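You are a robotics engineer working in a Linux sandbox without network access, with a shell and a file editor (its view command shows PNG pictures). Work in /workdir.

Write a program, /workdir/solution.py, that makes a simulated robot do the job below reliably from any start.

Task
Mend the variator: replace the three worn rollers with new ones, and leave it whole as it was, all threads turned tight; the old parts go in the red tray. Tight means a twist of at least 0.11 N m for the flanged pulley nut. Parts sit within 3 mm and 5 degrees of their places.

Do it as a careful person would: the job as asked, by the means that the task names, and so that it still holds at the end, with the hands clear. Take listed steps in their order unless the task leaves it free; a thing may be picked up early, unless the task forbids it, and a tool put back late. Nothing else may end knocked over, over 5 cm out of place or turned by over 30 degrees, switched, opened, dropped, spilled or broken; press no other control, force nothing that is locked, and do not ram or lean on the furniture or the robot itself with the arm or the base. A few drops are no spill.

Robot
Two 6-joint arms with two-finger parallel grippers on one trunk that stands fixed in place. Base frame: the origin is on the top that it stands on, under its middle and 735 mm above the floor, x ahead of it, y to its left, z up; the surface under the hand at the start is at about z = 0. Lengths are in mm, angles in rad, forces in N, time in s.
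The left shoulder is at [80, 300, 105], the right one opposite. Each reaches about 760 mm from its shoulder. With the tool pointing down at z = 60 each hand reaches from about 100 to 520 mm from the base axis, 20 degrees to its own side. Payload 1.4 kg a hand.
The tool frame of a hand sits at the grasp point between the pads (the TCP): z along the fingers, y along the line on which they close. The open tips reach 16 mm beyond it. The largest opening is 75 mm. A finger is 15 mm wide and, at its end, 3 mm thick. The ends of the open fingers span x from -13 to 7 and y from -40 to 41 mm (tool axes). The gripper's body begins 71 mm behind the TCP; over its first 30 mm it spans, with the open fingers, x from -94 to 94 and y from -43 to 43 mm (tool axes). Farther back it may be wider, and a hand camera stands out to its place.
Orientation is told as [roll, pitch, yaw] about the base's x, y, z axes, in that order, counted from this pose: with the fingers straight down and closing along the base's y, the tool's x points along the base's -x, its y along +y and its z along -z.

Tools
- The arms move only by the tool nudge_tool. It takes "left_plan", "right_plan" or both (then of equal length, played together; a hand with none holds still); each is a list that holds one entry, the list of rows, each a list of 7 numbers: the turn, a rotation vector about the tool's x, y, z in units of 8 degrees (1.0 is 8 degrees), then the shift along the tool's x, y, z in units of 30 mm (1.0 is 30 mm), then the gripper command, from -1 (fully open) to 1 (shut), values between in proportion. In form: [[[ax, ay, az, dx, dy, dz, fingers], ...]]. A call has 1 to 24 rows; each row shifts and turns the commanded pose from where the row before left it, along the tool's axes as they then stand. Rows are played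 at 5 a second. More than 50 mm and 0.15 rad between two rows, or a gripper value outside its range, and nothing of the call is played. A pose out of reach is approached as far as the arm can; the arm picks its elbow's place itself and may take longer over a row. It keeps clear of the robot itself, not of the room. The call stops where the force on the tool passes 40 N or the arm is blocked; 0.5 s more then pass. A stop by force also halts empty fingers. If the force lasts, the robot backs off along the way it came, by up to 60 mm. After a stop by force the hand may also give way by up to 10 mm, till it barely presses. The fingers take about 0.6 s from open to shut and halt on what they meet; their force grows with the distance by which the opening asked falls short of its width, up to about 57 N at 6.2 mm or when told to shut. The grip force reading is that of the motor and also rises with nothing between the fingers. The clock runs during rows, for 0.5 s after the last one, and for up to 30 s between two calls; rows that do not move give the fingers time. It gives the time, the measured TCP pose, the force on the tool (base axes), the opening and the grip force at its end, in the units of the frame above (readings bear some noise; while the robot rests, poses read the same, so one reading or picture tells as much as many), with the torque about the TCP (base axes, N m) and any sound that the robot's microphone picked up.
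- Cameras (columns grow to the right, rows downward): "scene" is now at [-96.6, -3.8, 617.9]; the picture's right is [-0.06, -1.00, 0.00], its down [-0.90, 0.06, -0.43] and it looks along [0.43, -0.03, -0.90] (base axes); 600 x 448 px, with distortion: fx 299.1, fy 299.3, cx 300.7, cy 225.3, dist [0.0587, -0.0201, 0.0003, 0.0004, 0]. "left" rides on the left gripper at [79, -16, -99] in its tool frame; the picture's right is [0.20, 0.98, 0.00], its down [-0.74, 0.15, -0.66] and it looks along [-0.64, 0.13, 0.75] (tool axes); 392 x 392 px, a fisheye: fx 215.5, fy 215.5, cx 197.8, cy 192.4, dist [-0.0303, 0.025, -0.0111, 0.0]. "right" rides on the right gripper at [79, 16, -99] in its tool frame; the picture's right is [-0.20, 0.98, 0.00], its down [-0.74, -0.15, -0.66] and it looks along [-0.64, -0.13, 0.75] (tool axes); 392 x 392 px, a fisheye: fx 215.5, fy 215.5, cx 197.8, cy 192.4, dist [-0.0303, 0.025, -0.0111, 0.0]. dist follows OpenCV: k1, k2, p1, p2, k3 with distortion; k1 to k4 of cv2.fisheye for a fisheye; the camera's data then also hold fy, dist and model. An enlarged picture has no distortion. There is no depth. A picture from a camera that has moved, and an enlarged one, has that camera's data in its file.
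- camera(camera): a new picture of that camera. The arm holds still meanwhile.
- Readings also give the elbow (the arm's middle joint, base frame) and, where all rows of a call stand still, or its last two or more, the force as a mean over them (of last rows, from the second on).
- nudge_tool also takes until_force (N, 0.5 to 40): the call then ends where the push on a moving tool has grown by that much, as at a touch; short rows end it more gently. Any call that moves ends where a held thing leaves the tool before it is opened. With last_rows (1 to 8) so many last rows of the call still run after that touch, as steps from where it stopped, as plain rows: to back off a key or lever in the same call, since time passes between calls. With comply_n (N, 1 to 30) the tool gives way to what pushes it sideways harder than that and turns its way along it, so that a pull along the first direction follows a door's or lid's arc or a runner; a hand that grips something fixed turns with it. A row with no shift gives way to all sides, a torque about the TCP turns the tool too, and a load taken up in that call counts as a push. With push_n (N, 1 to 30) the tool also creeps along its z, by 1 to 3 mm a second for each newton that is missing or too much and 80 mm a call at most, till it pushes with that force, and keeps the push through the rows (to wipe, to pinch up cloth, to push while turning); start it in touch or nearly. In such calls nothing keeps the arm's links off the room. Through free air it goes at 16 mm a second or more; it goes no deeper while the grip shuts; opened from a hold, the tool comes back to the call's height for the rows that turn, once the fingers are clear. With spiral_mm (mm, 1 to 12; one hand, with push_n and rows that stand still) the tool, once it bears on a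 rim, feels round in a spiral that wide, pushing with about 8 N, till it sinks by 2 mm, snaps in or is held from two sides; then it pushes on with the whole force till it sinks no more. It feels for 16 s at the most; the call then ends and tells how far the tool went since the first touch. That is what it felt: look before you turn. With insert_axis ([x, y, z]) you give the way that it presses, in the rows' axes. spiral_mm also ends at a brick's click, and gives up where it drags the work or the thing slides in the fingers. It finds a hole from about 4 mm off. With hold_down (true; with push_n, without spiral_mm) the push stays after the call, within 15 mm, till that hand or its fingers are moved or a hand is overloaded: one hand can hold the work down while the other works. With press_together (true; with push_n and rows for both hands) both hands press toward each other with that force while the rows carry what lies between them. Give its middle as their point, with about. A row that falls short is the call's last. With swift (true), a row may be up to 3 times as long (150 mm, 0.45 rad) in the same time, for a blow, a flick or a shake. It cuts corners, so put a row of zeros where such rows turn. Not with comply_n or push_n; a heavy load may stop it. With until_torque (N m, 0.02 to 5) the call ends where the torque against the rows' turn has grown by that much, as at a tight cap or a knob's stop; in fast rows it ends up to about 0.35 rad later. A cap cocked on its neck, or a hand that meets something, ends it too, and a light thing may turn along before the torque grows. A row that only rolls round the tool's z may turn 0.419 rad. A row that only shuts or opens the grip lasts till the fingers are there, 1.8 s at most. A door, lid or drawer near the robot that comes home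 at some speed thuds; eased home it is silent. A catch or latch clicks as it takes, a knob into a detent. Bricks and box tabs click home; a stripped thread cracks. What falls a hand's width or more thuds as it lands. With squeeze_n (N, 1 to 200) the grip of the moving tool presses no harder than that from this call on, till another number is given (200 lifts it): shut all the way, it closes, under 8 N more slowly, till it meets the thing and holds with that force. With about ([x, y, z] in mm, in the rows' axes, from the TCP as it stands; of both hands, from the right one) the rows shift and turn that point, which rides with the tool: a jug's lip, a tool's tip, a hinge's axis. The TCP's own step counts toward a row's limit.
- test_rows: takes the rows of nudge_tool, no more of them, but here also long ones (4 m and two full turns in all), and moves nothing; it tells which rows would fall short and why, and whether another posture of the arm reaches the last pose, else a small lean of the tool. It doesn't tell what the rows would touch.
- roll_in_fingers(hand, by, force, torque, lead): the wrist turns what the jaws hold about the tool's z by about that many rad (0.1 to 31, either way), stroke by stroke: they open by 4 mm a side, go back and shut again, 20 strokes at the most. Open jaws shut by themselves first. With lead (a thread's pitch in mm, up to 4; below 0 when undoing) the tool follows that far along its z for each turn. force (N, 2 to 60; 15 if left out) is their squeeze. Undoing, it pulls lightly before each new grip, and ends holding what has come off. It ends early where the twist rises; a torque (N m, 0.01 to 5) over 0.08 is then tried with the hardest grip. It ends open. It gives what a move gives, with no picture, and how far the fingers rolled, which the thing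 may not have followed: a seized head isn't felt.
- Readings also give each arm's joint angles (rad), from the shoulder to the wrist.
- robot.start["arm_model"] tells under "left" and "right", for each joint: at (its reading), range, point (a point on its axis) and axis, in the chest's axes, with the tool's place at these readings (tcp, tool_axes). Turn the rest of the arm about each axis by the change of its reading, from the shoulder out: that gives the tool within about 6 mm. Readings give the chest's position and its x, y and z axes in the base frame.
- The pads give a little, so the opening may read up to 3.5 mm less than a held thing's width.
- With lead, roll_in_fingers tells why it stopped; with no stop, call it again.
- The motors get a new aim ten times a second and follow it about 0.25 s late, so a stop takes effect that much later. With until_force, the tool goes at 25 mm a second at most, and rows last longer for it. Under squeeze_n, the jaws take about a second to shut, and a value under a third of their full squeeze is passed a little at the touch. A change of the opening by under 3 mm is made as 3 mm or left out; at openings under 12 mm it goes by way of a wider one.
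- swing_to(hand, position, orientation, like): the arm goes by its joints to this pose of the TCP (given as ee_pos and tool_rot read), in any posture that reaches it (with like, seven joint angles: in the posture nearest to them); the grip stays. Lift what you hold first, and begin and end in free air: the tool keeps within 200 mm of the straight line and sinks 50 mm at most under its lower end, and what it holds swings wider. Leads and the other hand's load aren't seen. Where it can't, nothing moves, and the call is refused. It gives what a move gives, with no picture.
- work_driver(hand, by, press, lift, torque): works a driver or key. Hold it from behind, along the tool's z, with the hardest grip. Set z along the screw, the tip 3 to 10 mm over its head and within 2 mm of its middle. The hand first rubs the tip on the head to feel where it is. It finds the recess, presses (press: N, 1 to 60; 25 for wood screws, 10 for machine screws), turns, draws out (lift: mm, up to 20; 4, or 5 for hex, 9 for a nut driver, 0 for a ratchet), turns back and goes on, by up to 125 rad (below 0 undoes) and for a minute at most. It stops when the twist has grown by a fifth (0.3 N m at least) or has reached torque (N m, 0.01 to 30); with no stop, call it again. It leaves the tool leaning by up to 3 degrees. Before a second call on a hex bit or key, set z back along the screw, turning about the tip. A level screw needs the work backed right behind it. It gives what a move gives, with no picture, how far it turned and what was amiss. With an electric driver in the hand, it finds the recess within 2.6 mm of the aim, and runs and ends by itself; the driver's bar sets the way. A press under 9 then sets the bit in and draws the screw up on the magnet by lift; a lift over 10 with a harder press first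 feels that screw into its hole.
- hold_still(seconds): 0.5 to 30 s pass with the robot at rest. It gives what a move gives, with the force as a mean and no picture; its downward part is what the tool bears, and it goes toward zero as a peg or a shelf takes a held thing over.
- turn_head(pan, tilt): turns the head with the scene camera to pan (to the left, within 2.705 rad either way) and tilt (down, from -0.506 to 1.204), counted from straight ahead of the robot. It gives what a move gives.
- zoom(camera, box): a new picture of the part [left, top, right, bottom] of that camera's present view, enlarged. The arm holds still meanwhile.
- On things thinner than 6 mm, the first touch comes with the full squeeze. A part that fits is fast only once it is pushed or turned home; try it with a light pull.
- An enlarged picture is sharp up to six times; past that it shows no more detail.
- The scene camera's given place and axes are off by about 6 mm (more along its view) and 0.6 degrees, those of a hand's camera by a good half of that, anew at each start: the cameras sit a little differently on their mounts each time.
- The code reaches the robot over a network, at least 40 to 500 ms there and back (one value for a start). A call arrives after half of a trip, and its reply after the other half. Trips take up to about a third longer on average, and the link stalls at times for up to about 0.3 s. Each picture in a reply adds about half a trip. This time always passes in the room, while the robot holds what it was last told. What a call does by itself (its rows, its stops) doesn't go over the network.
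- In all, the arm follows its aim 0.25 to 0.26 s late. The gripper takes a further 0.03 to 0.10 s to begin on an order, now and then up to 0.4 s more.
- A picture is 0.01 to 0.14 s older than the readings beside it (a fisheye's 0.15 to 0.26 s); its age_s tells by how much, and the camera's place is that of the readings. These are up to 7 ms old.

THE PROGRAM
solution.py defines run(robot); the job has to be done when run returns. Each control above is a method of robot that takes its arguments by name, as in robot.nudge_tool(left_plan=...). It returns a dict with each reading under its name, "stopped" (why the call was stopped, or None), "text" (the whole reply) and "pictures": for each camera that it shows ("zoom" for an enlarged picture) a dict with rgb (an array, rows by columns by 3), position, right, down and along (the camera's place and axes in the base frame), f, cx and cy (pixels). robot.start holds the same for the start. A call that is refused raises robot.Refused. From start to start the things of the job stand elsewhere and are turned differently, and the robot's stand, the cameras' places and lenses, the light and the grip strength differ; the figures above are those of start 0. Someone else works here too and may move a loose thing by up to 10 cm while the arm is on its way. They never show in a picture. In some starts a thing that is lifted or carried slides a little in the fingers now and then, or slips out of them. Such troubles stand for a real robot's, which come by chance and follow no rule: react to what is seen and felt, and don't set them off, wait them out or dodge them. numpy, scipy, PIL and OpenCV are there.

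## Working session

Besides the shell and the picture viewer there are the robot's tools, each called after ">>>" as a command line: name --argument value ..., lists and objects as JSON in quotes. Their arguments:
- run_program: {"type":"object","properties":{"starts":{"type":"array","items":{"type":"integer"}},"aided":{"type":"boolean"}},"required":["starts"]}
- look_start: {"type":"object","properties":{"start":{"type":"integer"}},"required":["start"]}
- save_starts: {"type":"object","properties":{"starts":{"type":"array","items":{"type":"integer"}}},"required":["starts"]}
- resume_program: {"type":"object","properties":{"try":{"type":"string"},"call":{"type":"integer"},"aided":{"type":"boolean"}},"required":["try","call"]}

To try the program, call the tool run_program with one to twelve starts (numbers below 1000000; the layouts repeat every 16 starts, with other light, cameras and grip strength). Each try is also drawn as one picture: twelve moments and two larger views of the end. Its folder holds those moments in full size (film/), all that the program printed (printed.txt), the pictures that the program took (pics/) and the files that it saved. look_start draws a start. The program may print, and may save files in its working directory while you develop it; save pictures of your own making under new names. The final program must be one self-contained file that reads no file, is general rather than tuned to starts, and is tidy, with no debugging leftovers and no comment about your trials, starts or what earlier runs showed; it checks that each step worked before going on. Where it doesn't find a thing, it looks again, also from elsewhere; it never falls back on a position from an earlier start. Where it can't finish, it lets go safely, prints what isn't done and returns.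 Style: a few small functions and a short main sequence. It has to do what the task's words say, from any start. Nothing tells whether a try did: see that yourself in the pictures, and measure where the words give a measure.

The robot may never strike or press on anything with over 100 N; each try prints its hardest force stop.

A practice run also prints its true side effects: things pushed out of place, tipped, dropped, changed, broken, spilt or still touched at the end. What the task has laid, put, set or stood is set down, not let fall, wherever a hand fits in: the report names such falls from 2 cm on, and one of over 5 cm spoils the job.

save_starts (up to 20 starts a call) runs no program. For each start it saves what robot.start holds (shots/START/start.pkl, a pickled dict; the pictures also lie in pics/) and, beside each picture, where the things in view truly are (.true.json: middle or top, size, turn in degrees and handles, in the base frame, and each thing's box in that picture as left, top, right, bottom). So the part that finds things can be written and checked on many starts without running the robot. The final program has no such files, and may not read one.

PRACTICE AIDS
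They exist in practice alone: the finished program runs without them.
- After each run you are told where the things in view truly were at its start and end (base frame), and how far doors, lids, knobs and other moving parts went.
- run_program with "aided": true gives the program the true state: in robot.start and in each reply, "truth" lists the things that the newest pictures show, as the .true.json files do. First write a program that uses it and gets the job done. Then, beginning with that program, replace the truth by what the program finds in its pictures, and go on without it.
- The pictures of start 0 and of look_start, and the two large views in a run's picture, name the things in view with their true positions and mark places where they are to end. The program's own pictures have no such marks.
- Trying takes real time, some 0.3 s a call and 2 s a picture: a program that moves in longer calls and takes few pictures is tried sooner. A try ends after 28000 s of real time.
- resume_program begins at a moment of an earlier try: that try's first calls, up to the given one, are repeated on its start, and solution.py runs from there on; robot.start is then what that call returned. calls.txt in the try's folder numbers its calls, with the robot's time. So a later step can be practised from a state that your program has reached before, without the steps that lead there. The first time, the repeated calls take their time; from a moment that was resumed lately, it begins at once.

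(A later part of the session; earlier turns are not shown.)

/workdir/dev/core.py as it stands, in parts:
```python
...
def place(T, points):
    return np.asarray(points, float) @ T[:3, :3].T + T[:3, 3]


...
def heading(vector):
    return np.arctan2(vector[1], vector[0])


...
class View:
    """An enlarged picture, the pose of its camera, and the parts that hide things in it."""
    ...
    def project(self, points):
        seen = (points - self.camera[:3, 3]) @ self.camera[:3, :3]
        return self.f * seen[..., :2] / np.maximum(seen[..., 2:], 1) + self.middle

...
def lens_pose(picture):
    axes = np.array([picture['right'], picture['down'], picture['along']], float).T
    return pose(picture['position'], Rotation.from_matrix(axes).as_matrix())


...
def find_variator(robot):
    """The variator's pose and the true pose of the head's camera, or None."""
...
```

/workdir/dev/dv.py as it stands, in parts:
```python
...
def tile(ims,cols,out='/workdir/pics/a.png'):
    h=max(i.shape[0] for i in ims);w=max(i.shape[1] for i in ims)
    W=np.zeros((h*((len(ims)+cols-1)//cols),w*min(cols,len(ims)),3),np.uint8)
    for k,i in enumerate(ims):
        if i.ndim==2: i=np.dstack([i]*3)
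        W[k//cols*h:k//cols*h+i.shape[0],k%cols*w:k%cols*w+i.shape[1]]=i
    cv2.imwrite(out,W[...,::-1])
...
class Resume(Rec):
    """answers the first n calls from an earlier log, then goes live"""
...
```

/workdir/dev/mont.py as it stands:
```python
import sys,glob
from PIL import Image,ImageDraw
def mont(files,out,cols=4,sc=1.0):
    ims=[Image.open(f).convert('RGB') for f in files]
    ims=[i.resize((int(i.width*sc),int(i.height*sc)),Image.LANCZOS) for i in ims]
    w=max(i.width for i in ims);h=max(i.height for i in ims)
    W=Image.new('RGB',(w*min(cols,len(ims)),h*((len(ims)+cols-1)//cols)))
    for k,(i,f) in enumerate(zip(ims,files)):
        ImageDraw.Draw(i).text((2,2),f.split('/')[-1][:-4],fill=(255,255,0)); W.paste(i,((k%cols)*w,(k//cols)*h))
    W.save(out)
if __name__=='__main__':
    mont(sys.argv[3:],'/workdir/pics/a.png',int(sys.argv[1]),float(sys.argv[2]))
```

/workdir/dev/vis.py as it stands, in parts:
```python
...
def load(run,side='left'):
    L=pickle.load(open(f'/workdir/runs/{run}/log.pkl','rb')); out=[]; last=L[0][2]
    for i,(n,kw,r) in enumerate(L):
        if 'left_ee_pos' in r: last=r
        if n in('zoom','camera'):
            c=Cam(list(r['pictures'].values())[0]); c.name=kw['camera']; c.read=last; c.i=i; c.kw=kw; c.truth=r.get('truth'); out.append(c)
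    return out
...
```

>>> run_program --starts '[0]' --aided true

```text
start 0: the program ran to its end; ended at 390 s after 192 calls; force stops 0; side effects: none; picture: runs/009_start0/film.png
truly, at the start (base frame, mm): finned sheave middle [225.0, 30.0, 33.0], turned -90.0 degrees; sliding sheave middle [225.0, 30.0, 67.0], turned -90.0 degrees; green roller middle [348.0, 93.0, 10.0], turned -156.0 degrees; green roller middle [339.0, 137.0, 8.0], turned 68.0 degrees; green roller middle [65.0, 63.0, 10.0], turned 146.0 degrees; dark ramp plate middle [224.0, 30.0, 89.0], turned -90.0 degrees; flanged pulley nut middle [225.0, 30.0, 108.0], turned -90.0 degrees; red tray top [290.0, -164.0, 4.0], turned -83.0 degrees; new spark plug middle [310.0, 310.0, 39.0], turned -90.0 degrees; red plug boot middle [312.0, 360.0, 40.0], turned 0.0 degrees; tall head nut middle [320.0, 410.0, 32.0], turned -90.0 degrees; thick head washer middle [235.0, 310.0, 27.0], turned -90.0 degrees; tall head nut middle [275.0, 410.0, 32.0], turned -90.0 degrees; thick head washer middle [235.0, 360.0, 27.0], turned -90.0 degrees; tall head nut middle [320.0, 460.0, 32.0], turned -90.0 degrees; wooden peg board middle [250.0, 385.0, 15.0], turned -90.0 degrees
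truly, at the end (base frame, mm): finned sheave middle [225.0, 30.0, 33.0], turned -90.0 degrees; steel boss middle [225.0, 30.0, 65.0], turned -90.0 degrees; sliding sheave middle [225.0, 30.0, 67.0], turned -90.0 degrees; green roller middle [348.0, 93.0, 10.0], turned -156.0 degrees; green roller middle [251.0, 15.0, 70.0], turned -30.0 degrees; green roller middle [339.0, 137.0, 8.0], turned 68.0 degrees; green roller middle [225.0, 59.0, 70.0], turned 90.0 degrees; green roller middle [65.0, 63.0, 10.0], turned 146.0 degrees; green roller middle [199.0, 15.0, 70.0], turned -150.0 degrees; dark ramp plate middle [112.0, 157.0, 12.0], turned -141.0 degrees; flanged pulley nut middle [394.0, 214.0, 7.0], turned 15.0 degrees; worn roller middle [225.0, 0.0, 70.0], turned -90.0 degrees; worn roller middle [251.0, 45.0, 70.0], turned 30.0 degrees; worn roller middle [199.0, 45.0, 70.0], turned 150.0 degrees; red tray top [290.0, -164.0, 4.0], turned -83.0 degrees; new spark plug middle [310.0, 310.0, 39.0], turned -90.0 degrees
```

```bash
cd /workdir; cut -c1-190 runs/009_start0/dbg.txt | grep -v "^[0-9]* \[\]" | tail -75 | head -74; ls runs/009_start0/pics/*.png | tail -16
```

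```text
2 shut t 73.3 tip [  0.01  -0.99 107.54] rpy [   0.26   -0.08 -156.09] F [ 0.2 -0.3  0.2] T [-0.03 -0.01  0.05] w 18.3 37.0 q4,6 [ 1.31 -1.48] 
turned t 79.0 tip [  0.22  -0.52 107.13] rpy [ 0.24 -0.38 24.07] F [ 1.6 -2.3  0.6] T [ 0.03  0.12 -0.08] w 18.3 36.6 q4,6 [1.31 1.4 ] 
3 shut t 88.9 tip [ -0.03  -1.02 107.04] rpy [   0.41    0.05 -156.09] F [ 1.8 -2.1  0.7] T [0.14 0.13 0.03] w 18.3 33.2 q4,6 [ 1.3  -1.48] 
turned t 94.5 tip [ -0.27  -0.49 106.88] rpy [ 0.01 -0.34 24.08] F [ 2.1 -2.2  1.1] T [ 0.01 -0.04 -0.03] w 18.3 33.9 q4,6 [1.3 1.4] 
47 end met 0.96 [ 0.07  0.75 -0.74  0.12  0.13  0.13]
  nut [ -0.3   -0.33 102.83  -0.32   0.74  23.85] 0.62 [(111.0, -126.0)]
4 shut t 106.4 tip [ -0.05  -0.21 107.33] rpy [  -0.05   -0.01 -156.66] F [ 1.6 -0.3 -0.7] T [ 0.    0.05 -0.02] w 18.3 36.7 q4,6 [ 1.31 -1.49] 
turned t 112.1 tip [  0.26  -0.31 107.95] rpy [ 0.34 -0.18 23.71] F [ 2.3 -2.5  0.8] T [ 0.17  0.15 -0.05] w 18.3 36.9 q4,6 [1.32 1.39] 
5 shut t 121.5 tip [  0.13  -0.5  107.88] rpy [   0.15   -0.11 -155.77] F [ 0.8 -1.3  0.2] T [ 0.01 -0.04  0.  ] w 18.3 36.8 q4,6 [ 1.31 -1.48] 
turned t 127.2 tip [  0.25  -0.36 107.98] rpy [ 0.15 -0.22 24.4 ] F [ 0.8 -2.3  0.8] T [-0.01  0.02 -0.04] w 18.3 36.8 q4,6 [1.31 1.4 ] 
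6 shut t 136.8 tip [  0.46  -0.27 109.17] rpy [   0.37   -0.1  -155.88] F [ 0.8 -1.  -0.1] T [-0.05 -0.02  0.02] w 18.3 36.9 q4,6 [ 1.31 -1.48] 
turned t 142.4 tip [ -0.08  -0.58 108.87] rpy [ 0.05 -0.34 24.11] F [ 0.8 -2.7  0.8] T [-0.02  0.01 -0.06] w 18.3 36.8 q4,6 [1.31 1.4 ] 
7 shut t 152.1 tip [  0.13  -0.72 110.47] rpy [   0.59    0.03 -155.94] F [ 1.2 -2.   0.8] T [0.12 0.11 0.01] w 18.3 34.9 q4,6 [ 1.31 -1.48] 
turned t 157.7 tip [  0.43  -0.37 110.34] rpy [-0.17 -0.22 23.83] F [ 0.1 -1.9  0.6] T [ 0.1   0.05 -0.06] w 18.3 35.5 q4,6 [1.32 1.39] 
70 end met 0.96 [-0.03  0.59 -0.56  0.08  0.17  0.1 ]
  nut [ -0.17  -0.23 105.62  -0.18   0.77  23.44] 0.63 [(113.0, -126.0)]
8 shut t 168.4 tip [ -0.48  -0.16 109.73] rpy [   0.04   -0.26 -156.99] F [ 1.5 -0.5  0.8] T [-0.04  0.11  0.  ] w 18.3 37.2 q4,6 [ 1.32 -1.5 ] 
turned t 174.1 tip [  0.37  -0.31 110.17] rpy [-0.01 -0.5  24.13] F [ 2.6 -3.3  1.8] T [ 0.22  0.1  -0.02] w 18.3 36.9 q4,6 [1.32 1.4 ] 
9 shut t 185.9 tip [ -0.01  -0.3  111.53] rpy [   0.2     0.03 -156.04] F [-1.1  1.5  0.3] T [-0.06  0.04 -0.01] w 18.3 37.2 q4,6 [ 1.32 -1.48] 
turned t 191.5 tip [  0.27  -0.37 111.4 ] rpy [ 0.16 -0.49 24.01] F [ 1.4 -2.5  2.5] T [ 0.23  0.08 -0.08] w 18.3 36.8 q4,6 [1.32 1.4 ] 
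10 shut t 204.8 tip [ -0.28  -0.36 112.04] rpy [   0.09    0.14 -156.04] F [0.6 0.6 0.8] T [-0.04 -0.02 -0.01] w 18.3 37.5 q4,6 [ 1.33 -1.48] 
turned t 210.4 tip [  1.    -0.19 111.84] rpy [-0.08 -0.22 24.02] F [ 1.6 -2.7  1.1] T [0.17 0.08 0.  ] w 18.3 37.1 q4,6 [1.32 1.39] 
11 shut t 219.8 tip [  0.18  -0.27 112.13] rpy [   0.09    0.03 -155.98] F [ 0.9 -1.5  0.4] T [0.02 0.01 0.03] w 18.3 37.2 q4,6 [ 1.33 -1.48] 
turned t 225.4 tip [  0.12  -0.52 111.85] rpy [ 0.09 -0.34 24.36] F [ 2.3 -3.   0.2] T [ 0.16  0.05 -0.07] w 18.3 36.2 q4,6 [1.32 1.4 ] 
pull t 226.6 tip [ -0.3    0.01 112.08] rpy [ 0.2  -0.33 24.3 ] F [-0.1 -0.5 -4.1] T [ 0.01  0.04 -0.05] w 18.3 36.4 q4,6 [1.33 1.4 ] 
99 end met 0.95 [-0.03  0.4  -0.18  0.05  0.03  0.13]
  nut [ -0.12  -0.28 108.2   -0.6    0.59 -36.14] 0.63 [(116.0, -126.0)]
12 shut t 240.0 tip [  0.68   0.36 113.64] rpy [   0.24    0.23 -156.83] F [ 0.   1.2 -0.6] T [-0.05 -0.04  0.02] w 18.3 36.4 q4,6 [ 1.33 -1.49] 
turned t 245.6 tip [  0.51  -0.04 113.55] rpy [ 0.03 -0.07 23.64] F [ 2.1 -4.   1.1] T [ 0.    0.   -0.03] w 18.3 36.4 q4,6 [1.33 1.38] 
pull t 246.8 tip [ -0.09   0.26 115.15] rpy [ 0.09 -0.08 23.76] F [-0.2 -0.3 -1.5] T [-0.02  0.01 -0.03] w 18.3 36.4 q4,6 [1.34 1.39] 
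13 shut t 259.5 tip [ -0.82  -0.93 113.39] rpy [   0.2    -0.02 -156.13] F [-1.3  0.1  0. ] T [-0.03 -0.06 -0.02] w 18.3 34.2 q4,6 [ 1.33 -1.48] 
turned t 265.1 tip [  0.61  -0.56 113.36] rpy [ 0.11 -0.49 24.03] F [ 1.3 -1.7  0.5] T [-0.03  0.02 -0.02] w 18.3 33.6 q4,6 [1.33 1.4 ] 
pull t 266.3 tip [  0.03  -0.07 114.33] rpy [ 0.11 -0.5  24.03] F [-0.3  0.9 -1.4] T [-0.04 -0.03 -0.02] w 18.3 33.2 q4,6 [1.33 1.4 ] 
14 shut t 278.3 tip [ -0.14  -0.09 114.22] rpy [   0.08    0.26 -155.97] F [ 1.8 -0.9  0.6] T [ 0.02 -0.01  0.01] w 18.3 36.7 q4,6 [ 1.34 -1.47] 
turned t 284.0 tip [  0.24   0.09 113.99] rpy [ 0.24 -0.6  24.03] F [ 1.6 -1.5  0.6] T [ 0.05  0.02 -0.02] w 18.3 36.8 q4,6 [1.33 1.4 ] 
pull t 285.2 tip [ -0.06   0.49 116.3 ] rpy [ 0.35 -0.6  24.14] F [-0.5 -0.1 -1.1] T [-0.03 -0.03 -0.03] w 18.3 36.5 q4,6 [1.35 1.4 ] 
z 110.29551988822026
lifted t 286.8 tip [ -0.4    1.36 135.11] rpy [ 0.23 -0.61 24.14] F [-0.3 -0.3 -1.8] T [-0.02 -0.01 -0.04] w 18.3 36.3 q4,6 [1.42 1.4 ] 
123 lifted met 0.95 [-0.31  0.2   0.62  0.03 -0.16 -0.16]
over park t 292.1 tip [384.7  213.99  36.49] rpy [ -0.67  -0.84 -14.22] F [ 0.3 -0.3  1.1] T [-0.02  0.03  0.04] w 18.3 36.1 q4,6 [1.09 0.07] 
low t 299.2 tip [384.31 215.23  12.81] rpy [ -0.01   0.23 -14.79] F [-0.7  0.5 -0.9] T [-0.02  0.03  0.  ] w 18.3 36.6 q4,6 [1.02 0.06] 
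down t 300.4 tip [384.5  215.22  12.71] rpy [ -0.01   0.23 -14.79] F [-0.6 -0.6 -0.3] T [0.03 0.   0.01] w 18.3 37.0 q4,6 [1.02 0.06] 
down t 301.6 tip [386.2  215.    12.46] rpy [  0.07  -0.22 -14.8 ] F [1.2 0.1 0.2] T [0.04 0.01 0.04] w 18.3 36.4 q4,6 [1.02 0.06] 
down t 302.8 tip [387.67 214.77  11.  ] rpy [  0.11  -0.56 -14.79] F [ 1.2 -0.7  1. ] T [ 0.04  0.02 -0.02] w 18.3 36.7 q4,6 [1.   0.06] 
down t 304.0 tip [386.84 215.09   8.73] rpy [  0.1   -0.51 -14.79] F [ 0.7 -1.   1.2] T [-0.02  0.07  0.01] w 18.3 36.6 q4,6 [1.   0.06] 
down t 305.2 tip [387.17 214.89   7.31] rpy [  0.11  -0.68 -14.91] F [-0.1 -0.3  0.5] T [ 0.03  0.03 -0.02] w 18.3 36.9 q4,6 [0.99 0.06] 
down t 306.4 tip [386.95 214.7    4.82] rpy [  0.11  -0.68 -14.91] F [-0.3 -0.6  0.4] T [0.02 0.04 0.01] w 18.3 36.8 q4,6 [0.98 0.06] 
down t 307.6 tip [387.7  214.66   3.7 ] rpy [  0.07  -0.91 -14.91] F [ 0.2 -0.1  3.5] T [0.04 0.03 0.02] w 18.3 36.9 q4,6 [0.97 0.06] 
141 [{'name': 'flanged pulley nut', 'centre': [394.0, 214.0, 7.0], 'size': [27.0, 26.0, 14.0], 'yaw': 15.0, 'tilt': 0, 'foot_top_z': [0.0, 14.0]}]
144 plate met 0.95 [0.54 1.21 0.47 0.04 0.02 0.11]
149 plate met 0.94 [ 0.32 -0.17  0.37 -0.03 -0.12 -0.05]
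156 plate met 0.95 [-0.32 -0.57 -0.1  -0.04  0.09 -0.15]
at plate t 329.1 tip [-0.47 -0.26 90.27] rpy [ 0.15  0.15 24.71] F [-0.6  0.1 -0.4] T [-0.01 -0.01  0.03] w 45.2 0.1 q4,6 [1.24 1.41] 
shut t 331.8 tip [-0.58  0.17 90.09] rpy [ 0.26  0.16 24.71] F [-0.9  0.9  0.4] T [-0.03 -0.02  0.  ] w 27.8 34.0 q4,6 [1.24 1.41] 
up t 333.3 tip [-0.72  0.65 98.29] rpy [ 0.43  0.29 24.72] F [-0.8  2.  -2.5] T [-0.05 -0.01  0.05] w 27.8 34.4 q4,6 [1.28 1.41] 
up t 334.9 tip [ -1.22   0.55 107.88] rpy [ 0.67  0.3  24.61] F [-1.6  2.1 -2.2] T [-0.02 -0.01 -0.04] w 27.8 34.2 q4,6 [1.32 1.41] 
up t 336.6 tip [ -1.18   0.65 117.95] rpy [ 0.55  0.29 24.68] F [-0.7  1.6 -3.2] T [-0.06  0.   -0.02] w 27.8 34.3 q4,6 [1.36 1.41] 
up t 338.1 tip [ -1.4    0.46 128.18] rpy [ 0.45  0.21 24.69] F [-1.7  1.2 -3. ] T [-0.02  0.   -0.01] w 27.8 34.2 q4,6 [1.4  1.41] 
up t 339.8 tip [ -0.88  -0.05 138.77] rpy [ 0.39  0.22 24.7 ] F [-2.3  2.7 -1.4] T [ 0.   -0.01  0.  ] w 27.8 33.9 q4,6 [1.44 1.41] 
163 up met 0.81 [ 0.23  0.28  0.46 -0.01 -0.1   0.03]
over park t 344.7 tip [107.02 158.13  47.43] rpy [ -0.07  -0.55 -25.9 ] F [-0.4 -0.2  0.5] T [0.01 0.03 0.07] w 27.8 34.3 q4,6 [1.11 0.7 ] 
low t 349.5 tip [104.6  160.4   25.37] rpy [  0.05   0.03 -26.29] F [ 0.  -0.1 -1.7] T [ 0.04 -0.01  0.04] w 27.8 34.7 q4,6 [1.02 0.7 ] 
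down t 350.7 tip [105.64 158.7   25.08] rpy [ -0.21  -0.28 -26.29] F [-0.2 -1.2 -1.2] T [0.   0.01 0.  ] w 27.8 34.6 q4,6 [1.01 0.7 ] 
down t 351.9 tip [105.95 158.66  23.38] rpy [ -0.32  -0.45 -26.3 ] F [0.2 0.7 0.5] T [0.04 0.   0.02] w 27.8 34.3 q4,6 [1.  0.7] 
down t 353.0 tip [106.24 158.13  20.85] rpy [ -0.48  -0.58 -26.3 ] F [-0.8 -0.2  0. ] T [0.   0.01 0.01] w 27.8 34.6 q4,6 [0.99 0.7 ] 
down t 354.2 tip [106.56 157.57  18.77] rpy [ -0.37  -0.58 -26.3 ] F [ 0.  -0.8 -0.1] T [0.04 0.01 0.03] w 27.8 34.6 q4,6 [0.98 0.7 ] 
down t 355.4 tip [106.26 157.16  15.98] rpy [ -0.48  -0.58 -26.36] F [0.3 0.5 0.6] T [ 0.04 -0.01  0.01] w 27.8 34.5 q4,6 [0.96 0.7 ] 
down t 356.6 tip [105.82 158.52  13.6 ] rpy [ -0.37  -0.46 -26.41] F [-0.4 -0.2  1.3] T [0.07 0.02 0.  ] w 27.8 34.2 q4,6 [0.95 0.7 ] 
down t 357.8 tip [105.75 158.44  13.32] rpy [ -0.32  -0.46 -26.36] F [-0.3  0.5  4. ] T [ 0.14 -0.08 -0.01] w 27.8 33.8 q4,6 [0.95 0.7 ] 
down t 359.0 tip [105.65 158.34  13.1 ] rpy [ -0.31  -0.46 -26.35] F [0.1 0.5 5.4] T [ 0.26 -0.08 -0.02] w 27.8 33.7 q4,6 [0.95 0.7 ] 
179 [{'name': 'dark ramp plate', 'centre': [112.0, 157.0, 12.0], 'size': [95.0, 95.0, 24.0], 'yaw': -141.0, 'tilt': 0, 'foot_top_z': [0.0, 24.0]}]
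181 open met 0.96 [-0.76 -0.37  0.08  0.05 -0.06 -0.2 ]
184 open met 0.94 [ 0.1   0.44 -0.35  0.12  0.02  0.08]
188 open met 0.97 [-0.03  0.36 -0.4   0.1   0.07  0.16]
runs/009_start0/pics/154_zoom.png
runs/009_start0/pics/155_zoom.png
runs/009_start0/pics/174_zoom.png
runs/009_start0/pics/177_zoom.png
runs/009_start0/pics/178_zoom.png
runs/009_start0/pics/182_zoom.png
runs/009_start0/pics/190_zoom.png
runs/009_start0/pics/197_zoom.png
runs/009_start0/pics/214_zoom.png
runs/009_start0/pics/217_zoom.png
runs/009_start0/pics/218_zoom.png
runs/009_start0/pics/220_zoom.png
runs/009_start0/pics/221_zoom.png
runs/009_start0/pics/224_zoom.png
runs/009_start0/pics/225_zoom.png
runs/009_start0/pics/229_zoom.png
```

```bash
cd /workdir
cd runs/009_start0/pics; python3 /workdir/dev/mont.py 3 1.3 218_zoom.png 221_zoom.png 225_zoom.png 217_zoom.png 229_zoom.png 178_zoom.png; python3 -c "
from PIL import Image; print(Image.open('218_zoom.png').size)"
```

```text
(392, 392)
```

View /workdir/pics/a.png

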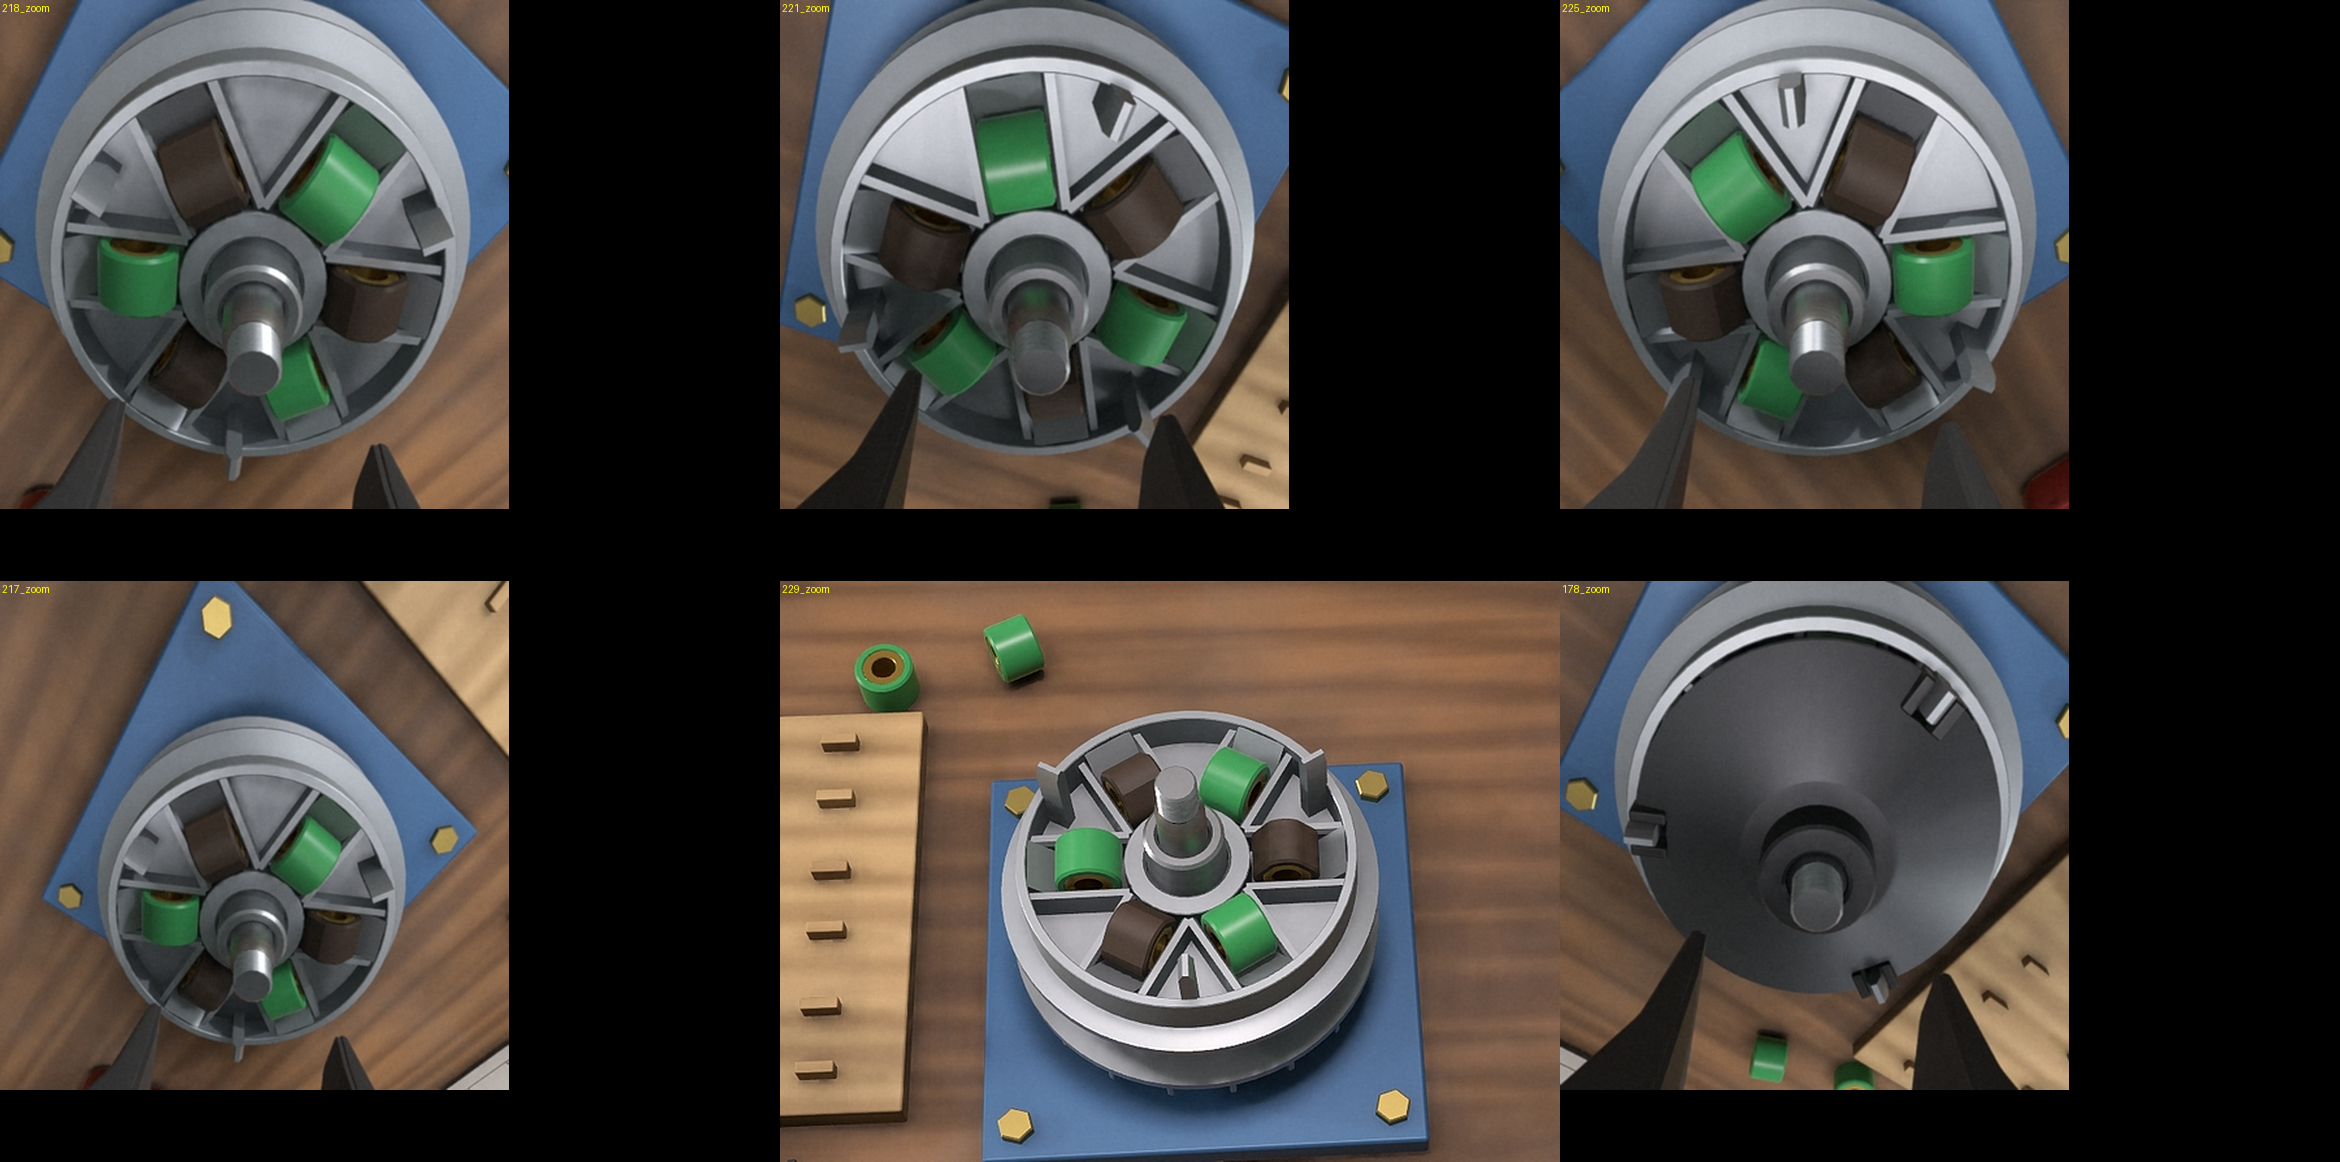

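```bash
cd /workdir; cat > dev/views.py <<'EOF'
"""replays a run's solution offline, saving every View made (with rgb) -> runs/X/views.pkl"""
import sys,os; sys.path.insert(0,'/workdir/dev')
import dv,core
from dv import *
run=sys.argv[1]; os.chdir('/tmp')
VS=[]; R=Resume(None,run,10**9)
old=core.View.__init__
def init(s,picture,camera,covers=()):
    old(s,picture,camera,covers); s.rgb=picture['rgb']; s.call=len(R.log)-1; VS.append(s)
core.View.__init__=init
g={}; exec(open(f'/workdir/runs/{run}/solution.py').read(),g)
try: g['go'](R)
except IndexError as e: print('end',e)
for v in VS: del v.colours
pickle.dump(VS,open(f'/workdir/runs/{run}/views.pkl','wb')); print([v.call for v in VS])
EOF
cat >> dev/dv.py <<'EOF'
def views(run):
    out={}
    for v in pickle.load(open(f'/workdir/runs/{run}/views.pkl','rb')):
        w=View(dict(rgb=v.rgb,f=v.f,cx=v.middle[0],cy=v.middle[1]),v.camera,v.covers); w.rgb=v.rgb; out[v.call]=w
    return out
def rect(v,T,half,z=0,res=0.15,gain=1.,ticks=10):
    """picture laid on the plane z of frame T; x up, y left"""
    n=int(2*half/res); a=half-np.arange(n)*res
    X,Y=np.meshgrid(a,a,indexing='ij'); u=v.project(place(T,np.dstack([X,Y,X*0+z]))).astype(np.float32)
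    im=np.clip(cv2.remap(v.rgb,u[...,0],u[...,1],cv2.INTER_CUBIC)*float(gain),0,255).astype(np.uint8)
    if ticks:
        for x in np.arange(-(half//ticks)*ticks,half,ticks):
            for y in np.arange(-(half//ticks)*ticks,half,ticks): cv2.circle(im,(int(round((half-y)/res)),int(round((half-x)/res))),1,(255,0,0) if x and y else (0,255,255),-1)
    return im
EOF
time python3 dev/views.py 009_start0
cat > dev/t10.py <<'EOF'
from dv import *
vs=views('009_start0')
R=Resume(None,'009_start0',10**9); V,cam=find_variator(R); print(V[:3,3],np.degrees(heading(V[:3,0])))
pickle.dump(V,open('/tmp/V.pkl','wb'))
tile([rect(vs[k],V,55,70,0.14,1.2) for k in (182,185,189,192)],2)
EOF
cd dev; python3 t10.py
```

```text
[2, 3, 4, 6, 8, 11, 12, 16, 23, 47, 48, 70, 71, 99, 100, 123, 124, 141, 144, 145, 149, 156, 163, 179, 181, 182, 184, 185, 188, 189, 192]
[219.2   31.12   0.  ] -0.27446076589026563
real	0m10.300s
user	0m9.753s
sys	0m0.590s
```

View /workdir/pics/a.png

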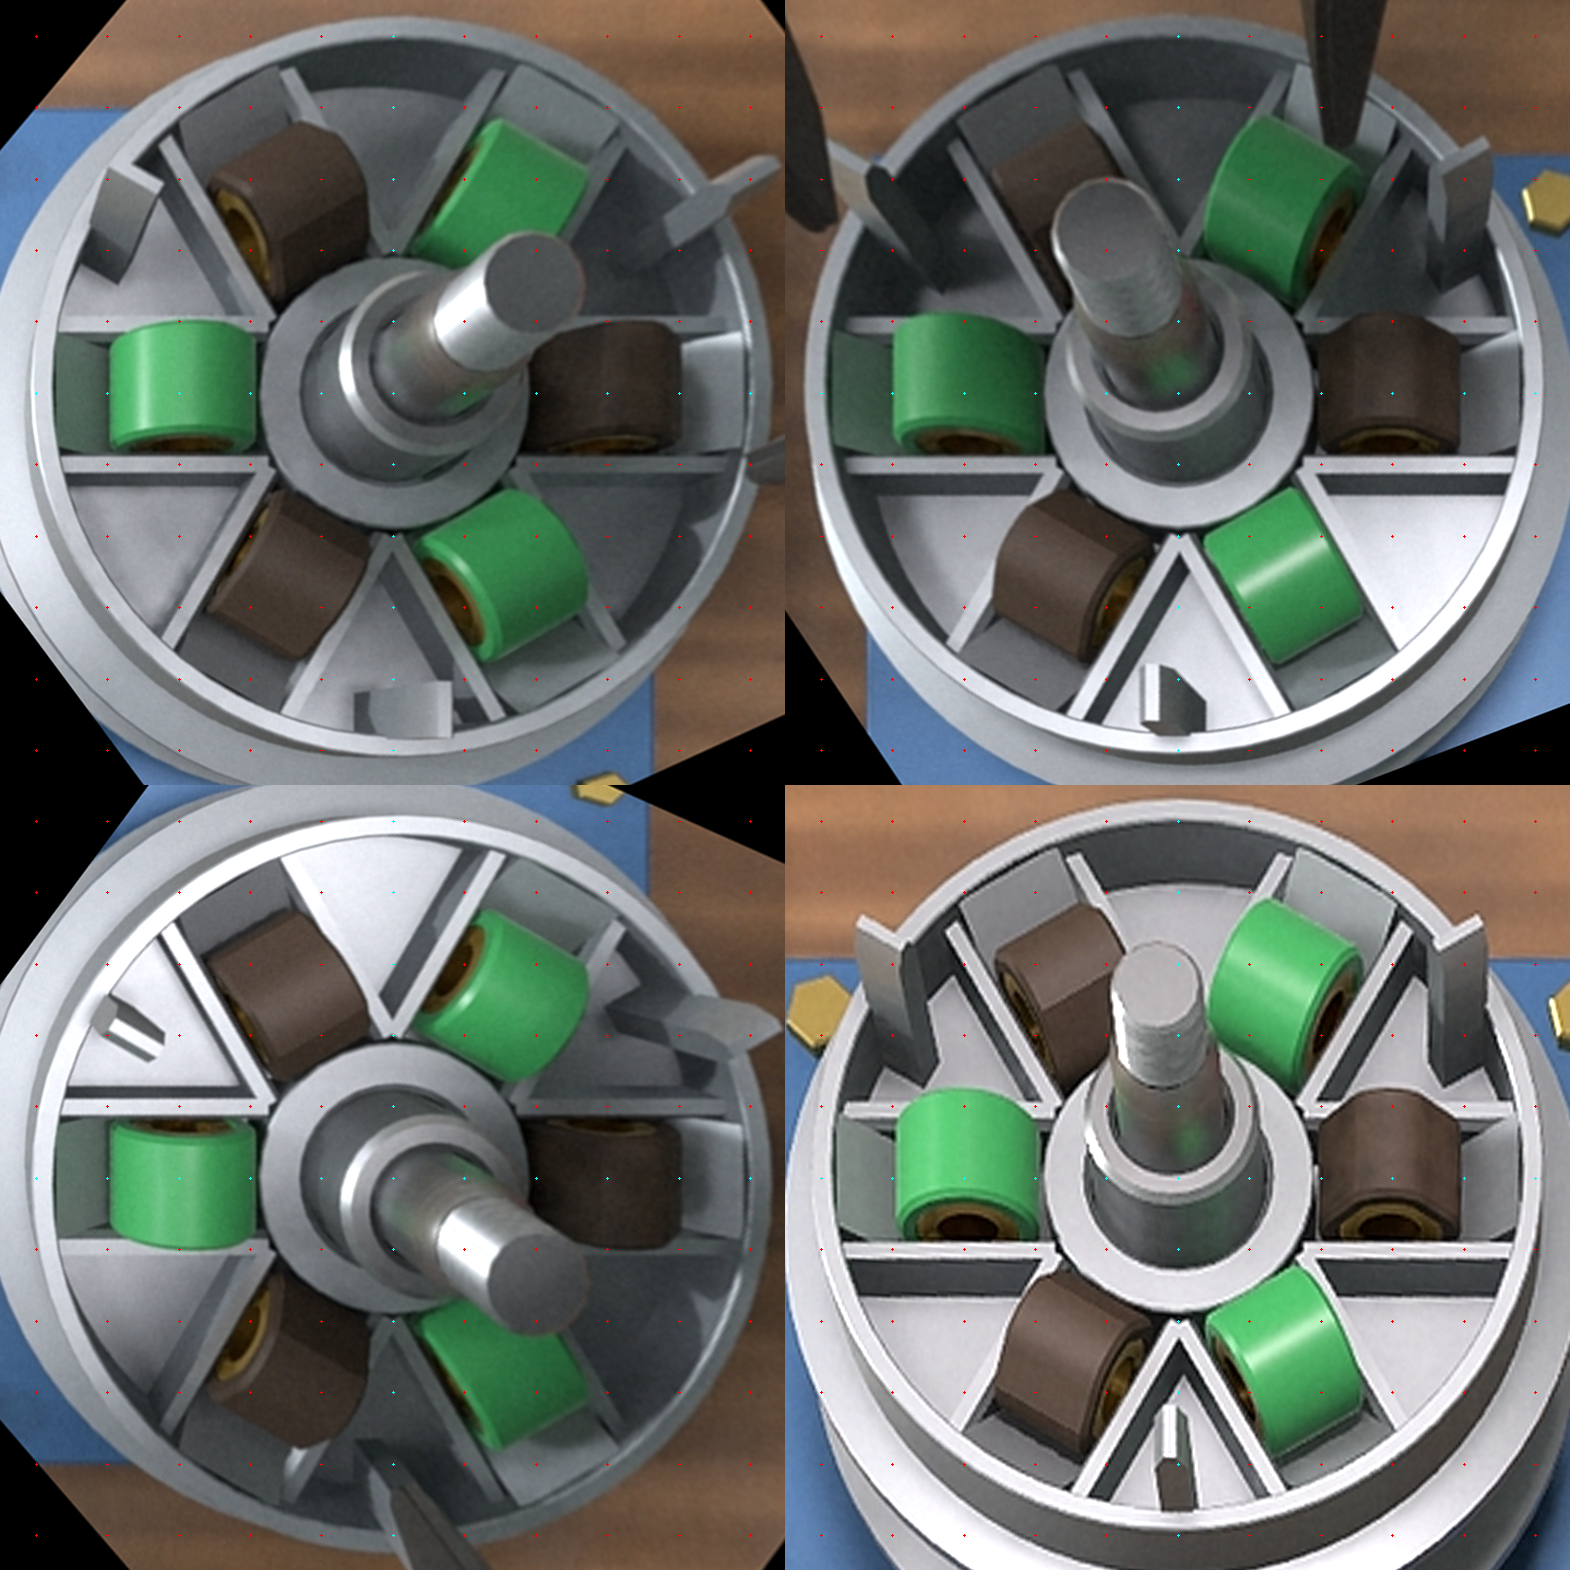

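```bash
cd /workdir
cat > dev/t11.py <<'EOF'
from dv import *
import json,glob
ims=[]
for s in range(16):
    st=pickle.load(open(f'/workdir/shots/{s}/start.pkl','rb'))
    tr=json.load(open(glob.glob(f'/workdir/shots/{s}/pics/*scene.true.json')[0]))
    tr=tr if isinstance(tr,list) else tr.get('things',tr)
    if s==0: print(tr[0], st['pictures']['scene'].keys(), st.keys())
    print(s,[(t['name'][:9],*map(int,t.get('centre',t.get('middle',t.get('top')))),int(t['yaw'])) for t in tr if any(k in t['name'] for k in('roller','tray','finned','leaf','sheet','card','peg'))])
    p=st['pictures']['scene']; C=lens_pose(p)
    X,Y=np.meshgrid(np.arange(620,-80,-1.75),np.arange(480,-440,-1.75),indexing='ij')
    q=place(np.linalg.inv(C),np.dstack([X,Y,X*0]).reshape(-1,3))
    u=cv2.projectPoints(q,np.zeros(3),np.zeros(3),np.array([[p['f'],0,p['cx']],[0,p['fy'],p['cy']],[0,0,1]]),np.array(p['dist'],float))[0].reshape(*X.shape,2).astype(np.float32)
    im=cv2.remap(p['rgb'],u[...,0],u[...,1],cv2.INTER_CUBIC); cv2.putText(im,str(s),(5,20),0,.7,(255,255,0),2)
    for x in range(0,601,100):
        for y in range(-400,401,100): cv2.circle(im,(int((480-y)/1.75),int((620-x)/1.75)),1,(0,255,255),-1)
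    ims.append(im)
tile(ims,4)
EOF
cd dev; python3 t11.py
```

```text
{'name': 'finned sheave', 'centre': [225.0, 30.0, 33.0], 'size': [115.0, 115.0, 23.0], 'yaw': -90.0, 'tilt': 0, 'foot_top_z': [21.0, 44.0], 'box': [250, 209, 301, 233]} dict_keys(['position', 'right', 'down', 'along', 'f', 'cx', 'cy', 'fy', 'dist', 'model', 'age_s', 'rgb']) dict_keys(['stopped', 'text', 'time', 'left_ee_pos', 'left_tool_rot', 'left_ft_force', 'left_ft_torque', 'left_gripper_width', 'left_grip_force', 'left_joint angles', 'left_elbow', 'right_ee_pos', 'right_tool_rot', 'right_ft_force', 'right_ft_torque', 'right_gripper_width', 'right_grip_force', 'right_joint angles', 'right_elbow', 'chest position', 'chest axes', 'head pan, tilt', 'pictures', 'arm_model'])
0 [('finned sh', 225, 30, 33, -90), ('green rol', 348, 93, 10, -156), ('green rol', 339, 137, 8, 68), ('green rol', 65, 63, 10, 146), ('red tray', 290, -164, 4, -83), ('wooden pe', 250, 385, 15, -90)]
1 [('finned sh', 225, 30, 33, -90), ('green rol', 152, 169, 20, 26), ('green rol', 325, 66, 10, -89), ('green rol', 107, 93, 10, 4), ('red tray', 260, -143, 4, -87), ('wooden pe', 250, 385, 15, -90)]
2 [('finned sh', 275, -20, 33, -90), ('green rol', 358, 122, 20, -140), ('green rol', 121, 27, 10, -85), ('green rol', 422, 55, 10, -131), ('red tray', 245, -203, 4, -118), ('wooden pe', 300, 335, 15, -90)]
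3 [('finned sh', 275, 30, 33, -90), ('green rol', 151, 35, 10, -35), ('green rol', 123, 227, 20, 109), ('green rol', 387, 203, 10, 163), ('red tray', 267, -160, 4, -121), ('wooden pe', 300, 385, 15, -90)]
4 [('finned sh', 275, -20, 33, -90), ('green rol', 379, -39, 10, -71), ('green rol', 167, 210, 10, -16), ('green rol', 130, 35, 10, -37), ('red tray', 324, -192, 4, -110), ('wooden pe', 300, 335, 15, -90)]
5 [('finned sh', 275, -20, 33, -90), ('green rol', 354, -117, 10, 31), ('green rol', 149, 170, 20, -71), ('green rol', 318, 163, 10, 162), ('red tray', 294, -213, 4, -89), ('wooden pe', 300, 335, 15, -90)]
6 [('finned sh', 275, -20, 33, -90), ('green rol', 271, 204, 20, 161), ('green rol', 149, -58, 10, 112), ('green rol', 219, 204, 20, 92), ('red tray', 269, -204, 4, -115), ('wooden pe', 300, 335, 15, -90)]
7 [('finned sh', 225, 30, 33, -90), ('green rol', 79, 164, 10, -53), ('green rol', 103, 27, 10, 88), ('green rol', 362, 171, 10, -12), ('red tray', 301, -142, 4, -107), ('wooden pe', 250, 385, 15, -90)]
8 [('finned sh', 275, -120, 33, -90), ('green rol', 141, -72, 10, 62), ('green rol', 114, 107, 10, 85), ('green rol', 380, 7, 10, -154), ('red tray', 302, -310, 4, -116), ('red tray', 302, -310, 14, -116)]
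9 [('finned sh', 225, 30, 33, -90), ('green rol', 320, 115, 10, 18), ('green rol', 253, 269, 8, 23), ('green rol', 75, 16, 10, -168), ('red tray', 281, -165, 4, -117), ('wooden pe', 250, 385, 15, -90)]
10 [('finned sh', 275, 30, 33, -90), ('green rol', 158, 59, 10, 0), ('green rol', 145, -33, 10, -20), ('green rol', 151, 107, 10, 2), ('red tray', 245, -122, 4, -97), ('wooden pe', 300, 385, 15, -90)]
11 [('finned sh', 275, -20, 33, -90), ('green rol', 146, -40, 10, 50), ('green rol', 368, 55, 10, -156), ('green rol', 93, 138, 10, -99), ('red tray', 210, -217, 4, -108), ('wooden pe', 300, 335, 15, -90)]
12 [('finned sh', 225, 30, 33, -90), ('green rol', 160, 253, 8, -138), ('green rol', 292, 194, 20, 86), ('green rol', 72, 132, 10, -138), ('red tray', 282, -141, 4, -91), ('wooden pe', 250, 385, 15, -90)]
13 [('finned sh', 275, 30, 33, -90), ('green rol', 281, 158, 20, 106), ('green rol', 405, 227, 10, -110), ('green rol', 380, -47, 10, -133), ('red tray', 297, -148, 4, -87), ('wooden pe', 300, 385, 15, -90)]
14 [('finned sh', 225, -70, 33, -90), ('green rol', 84, 17, 10, 18), ('green rol', 362, -60, 10, 73), ('green rol', 112, 100, 10, -42), ('red tray', 272, -224, 4, -88), ('wooden pe', 250, 285, 15, -90), ('red tray', 272, -224, 14, -88)]
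15 [('finned sh', 275, 30, 33, -90), ('green rol', 414, 60, 10, 117), ('green rol', 156, 48, 10, 31), ('green rol', 65, 124, 10, 110), ('red tray', 266, -150, 4, -118), ('wooden pe', 300, 385, 15, -90)]
```

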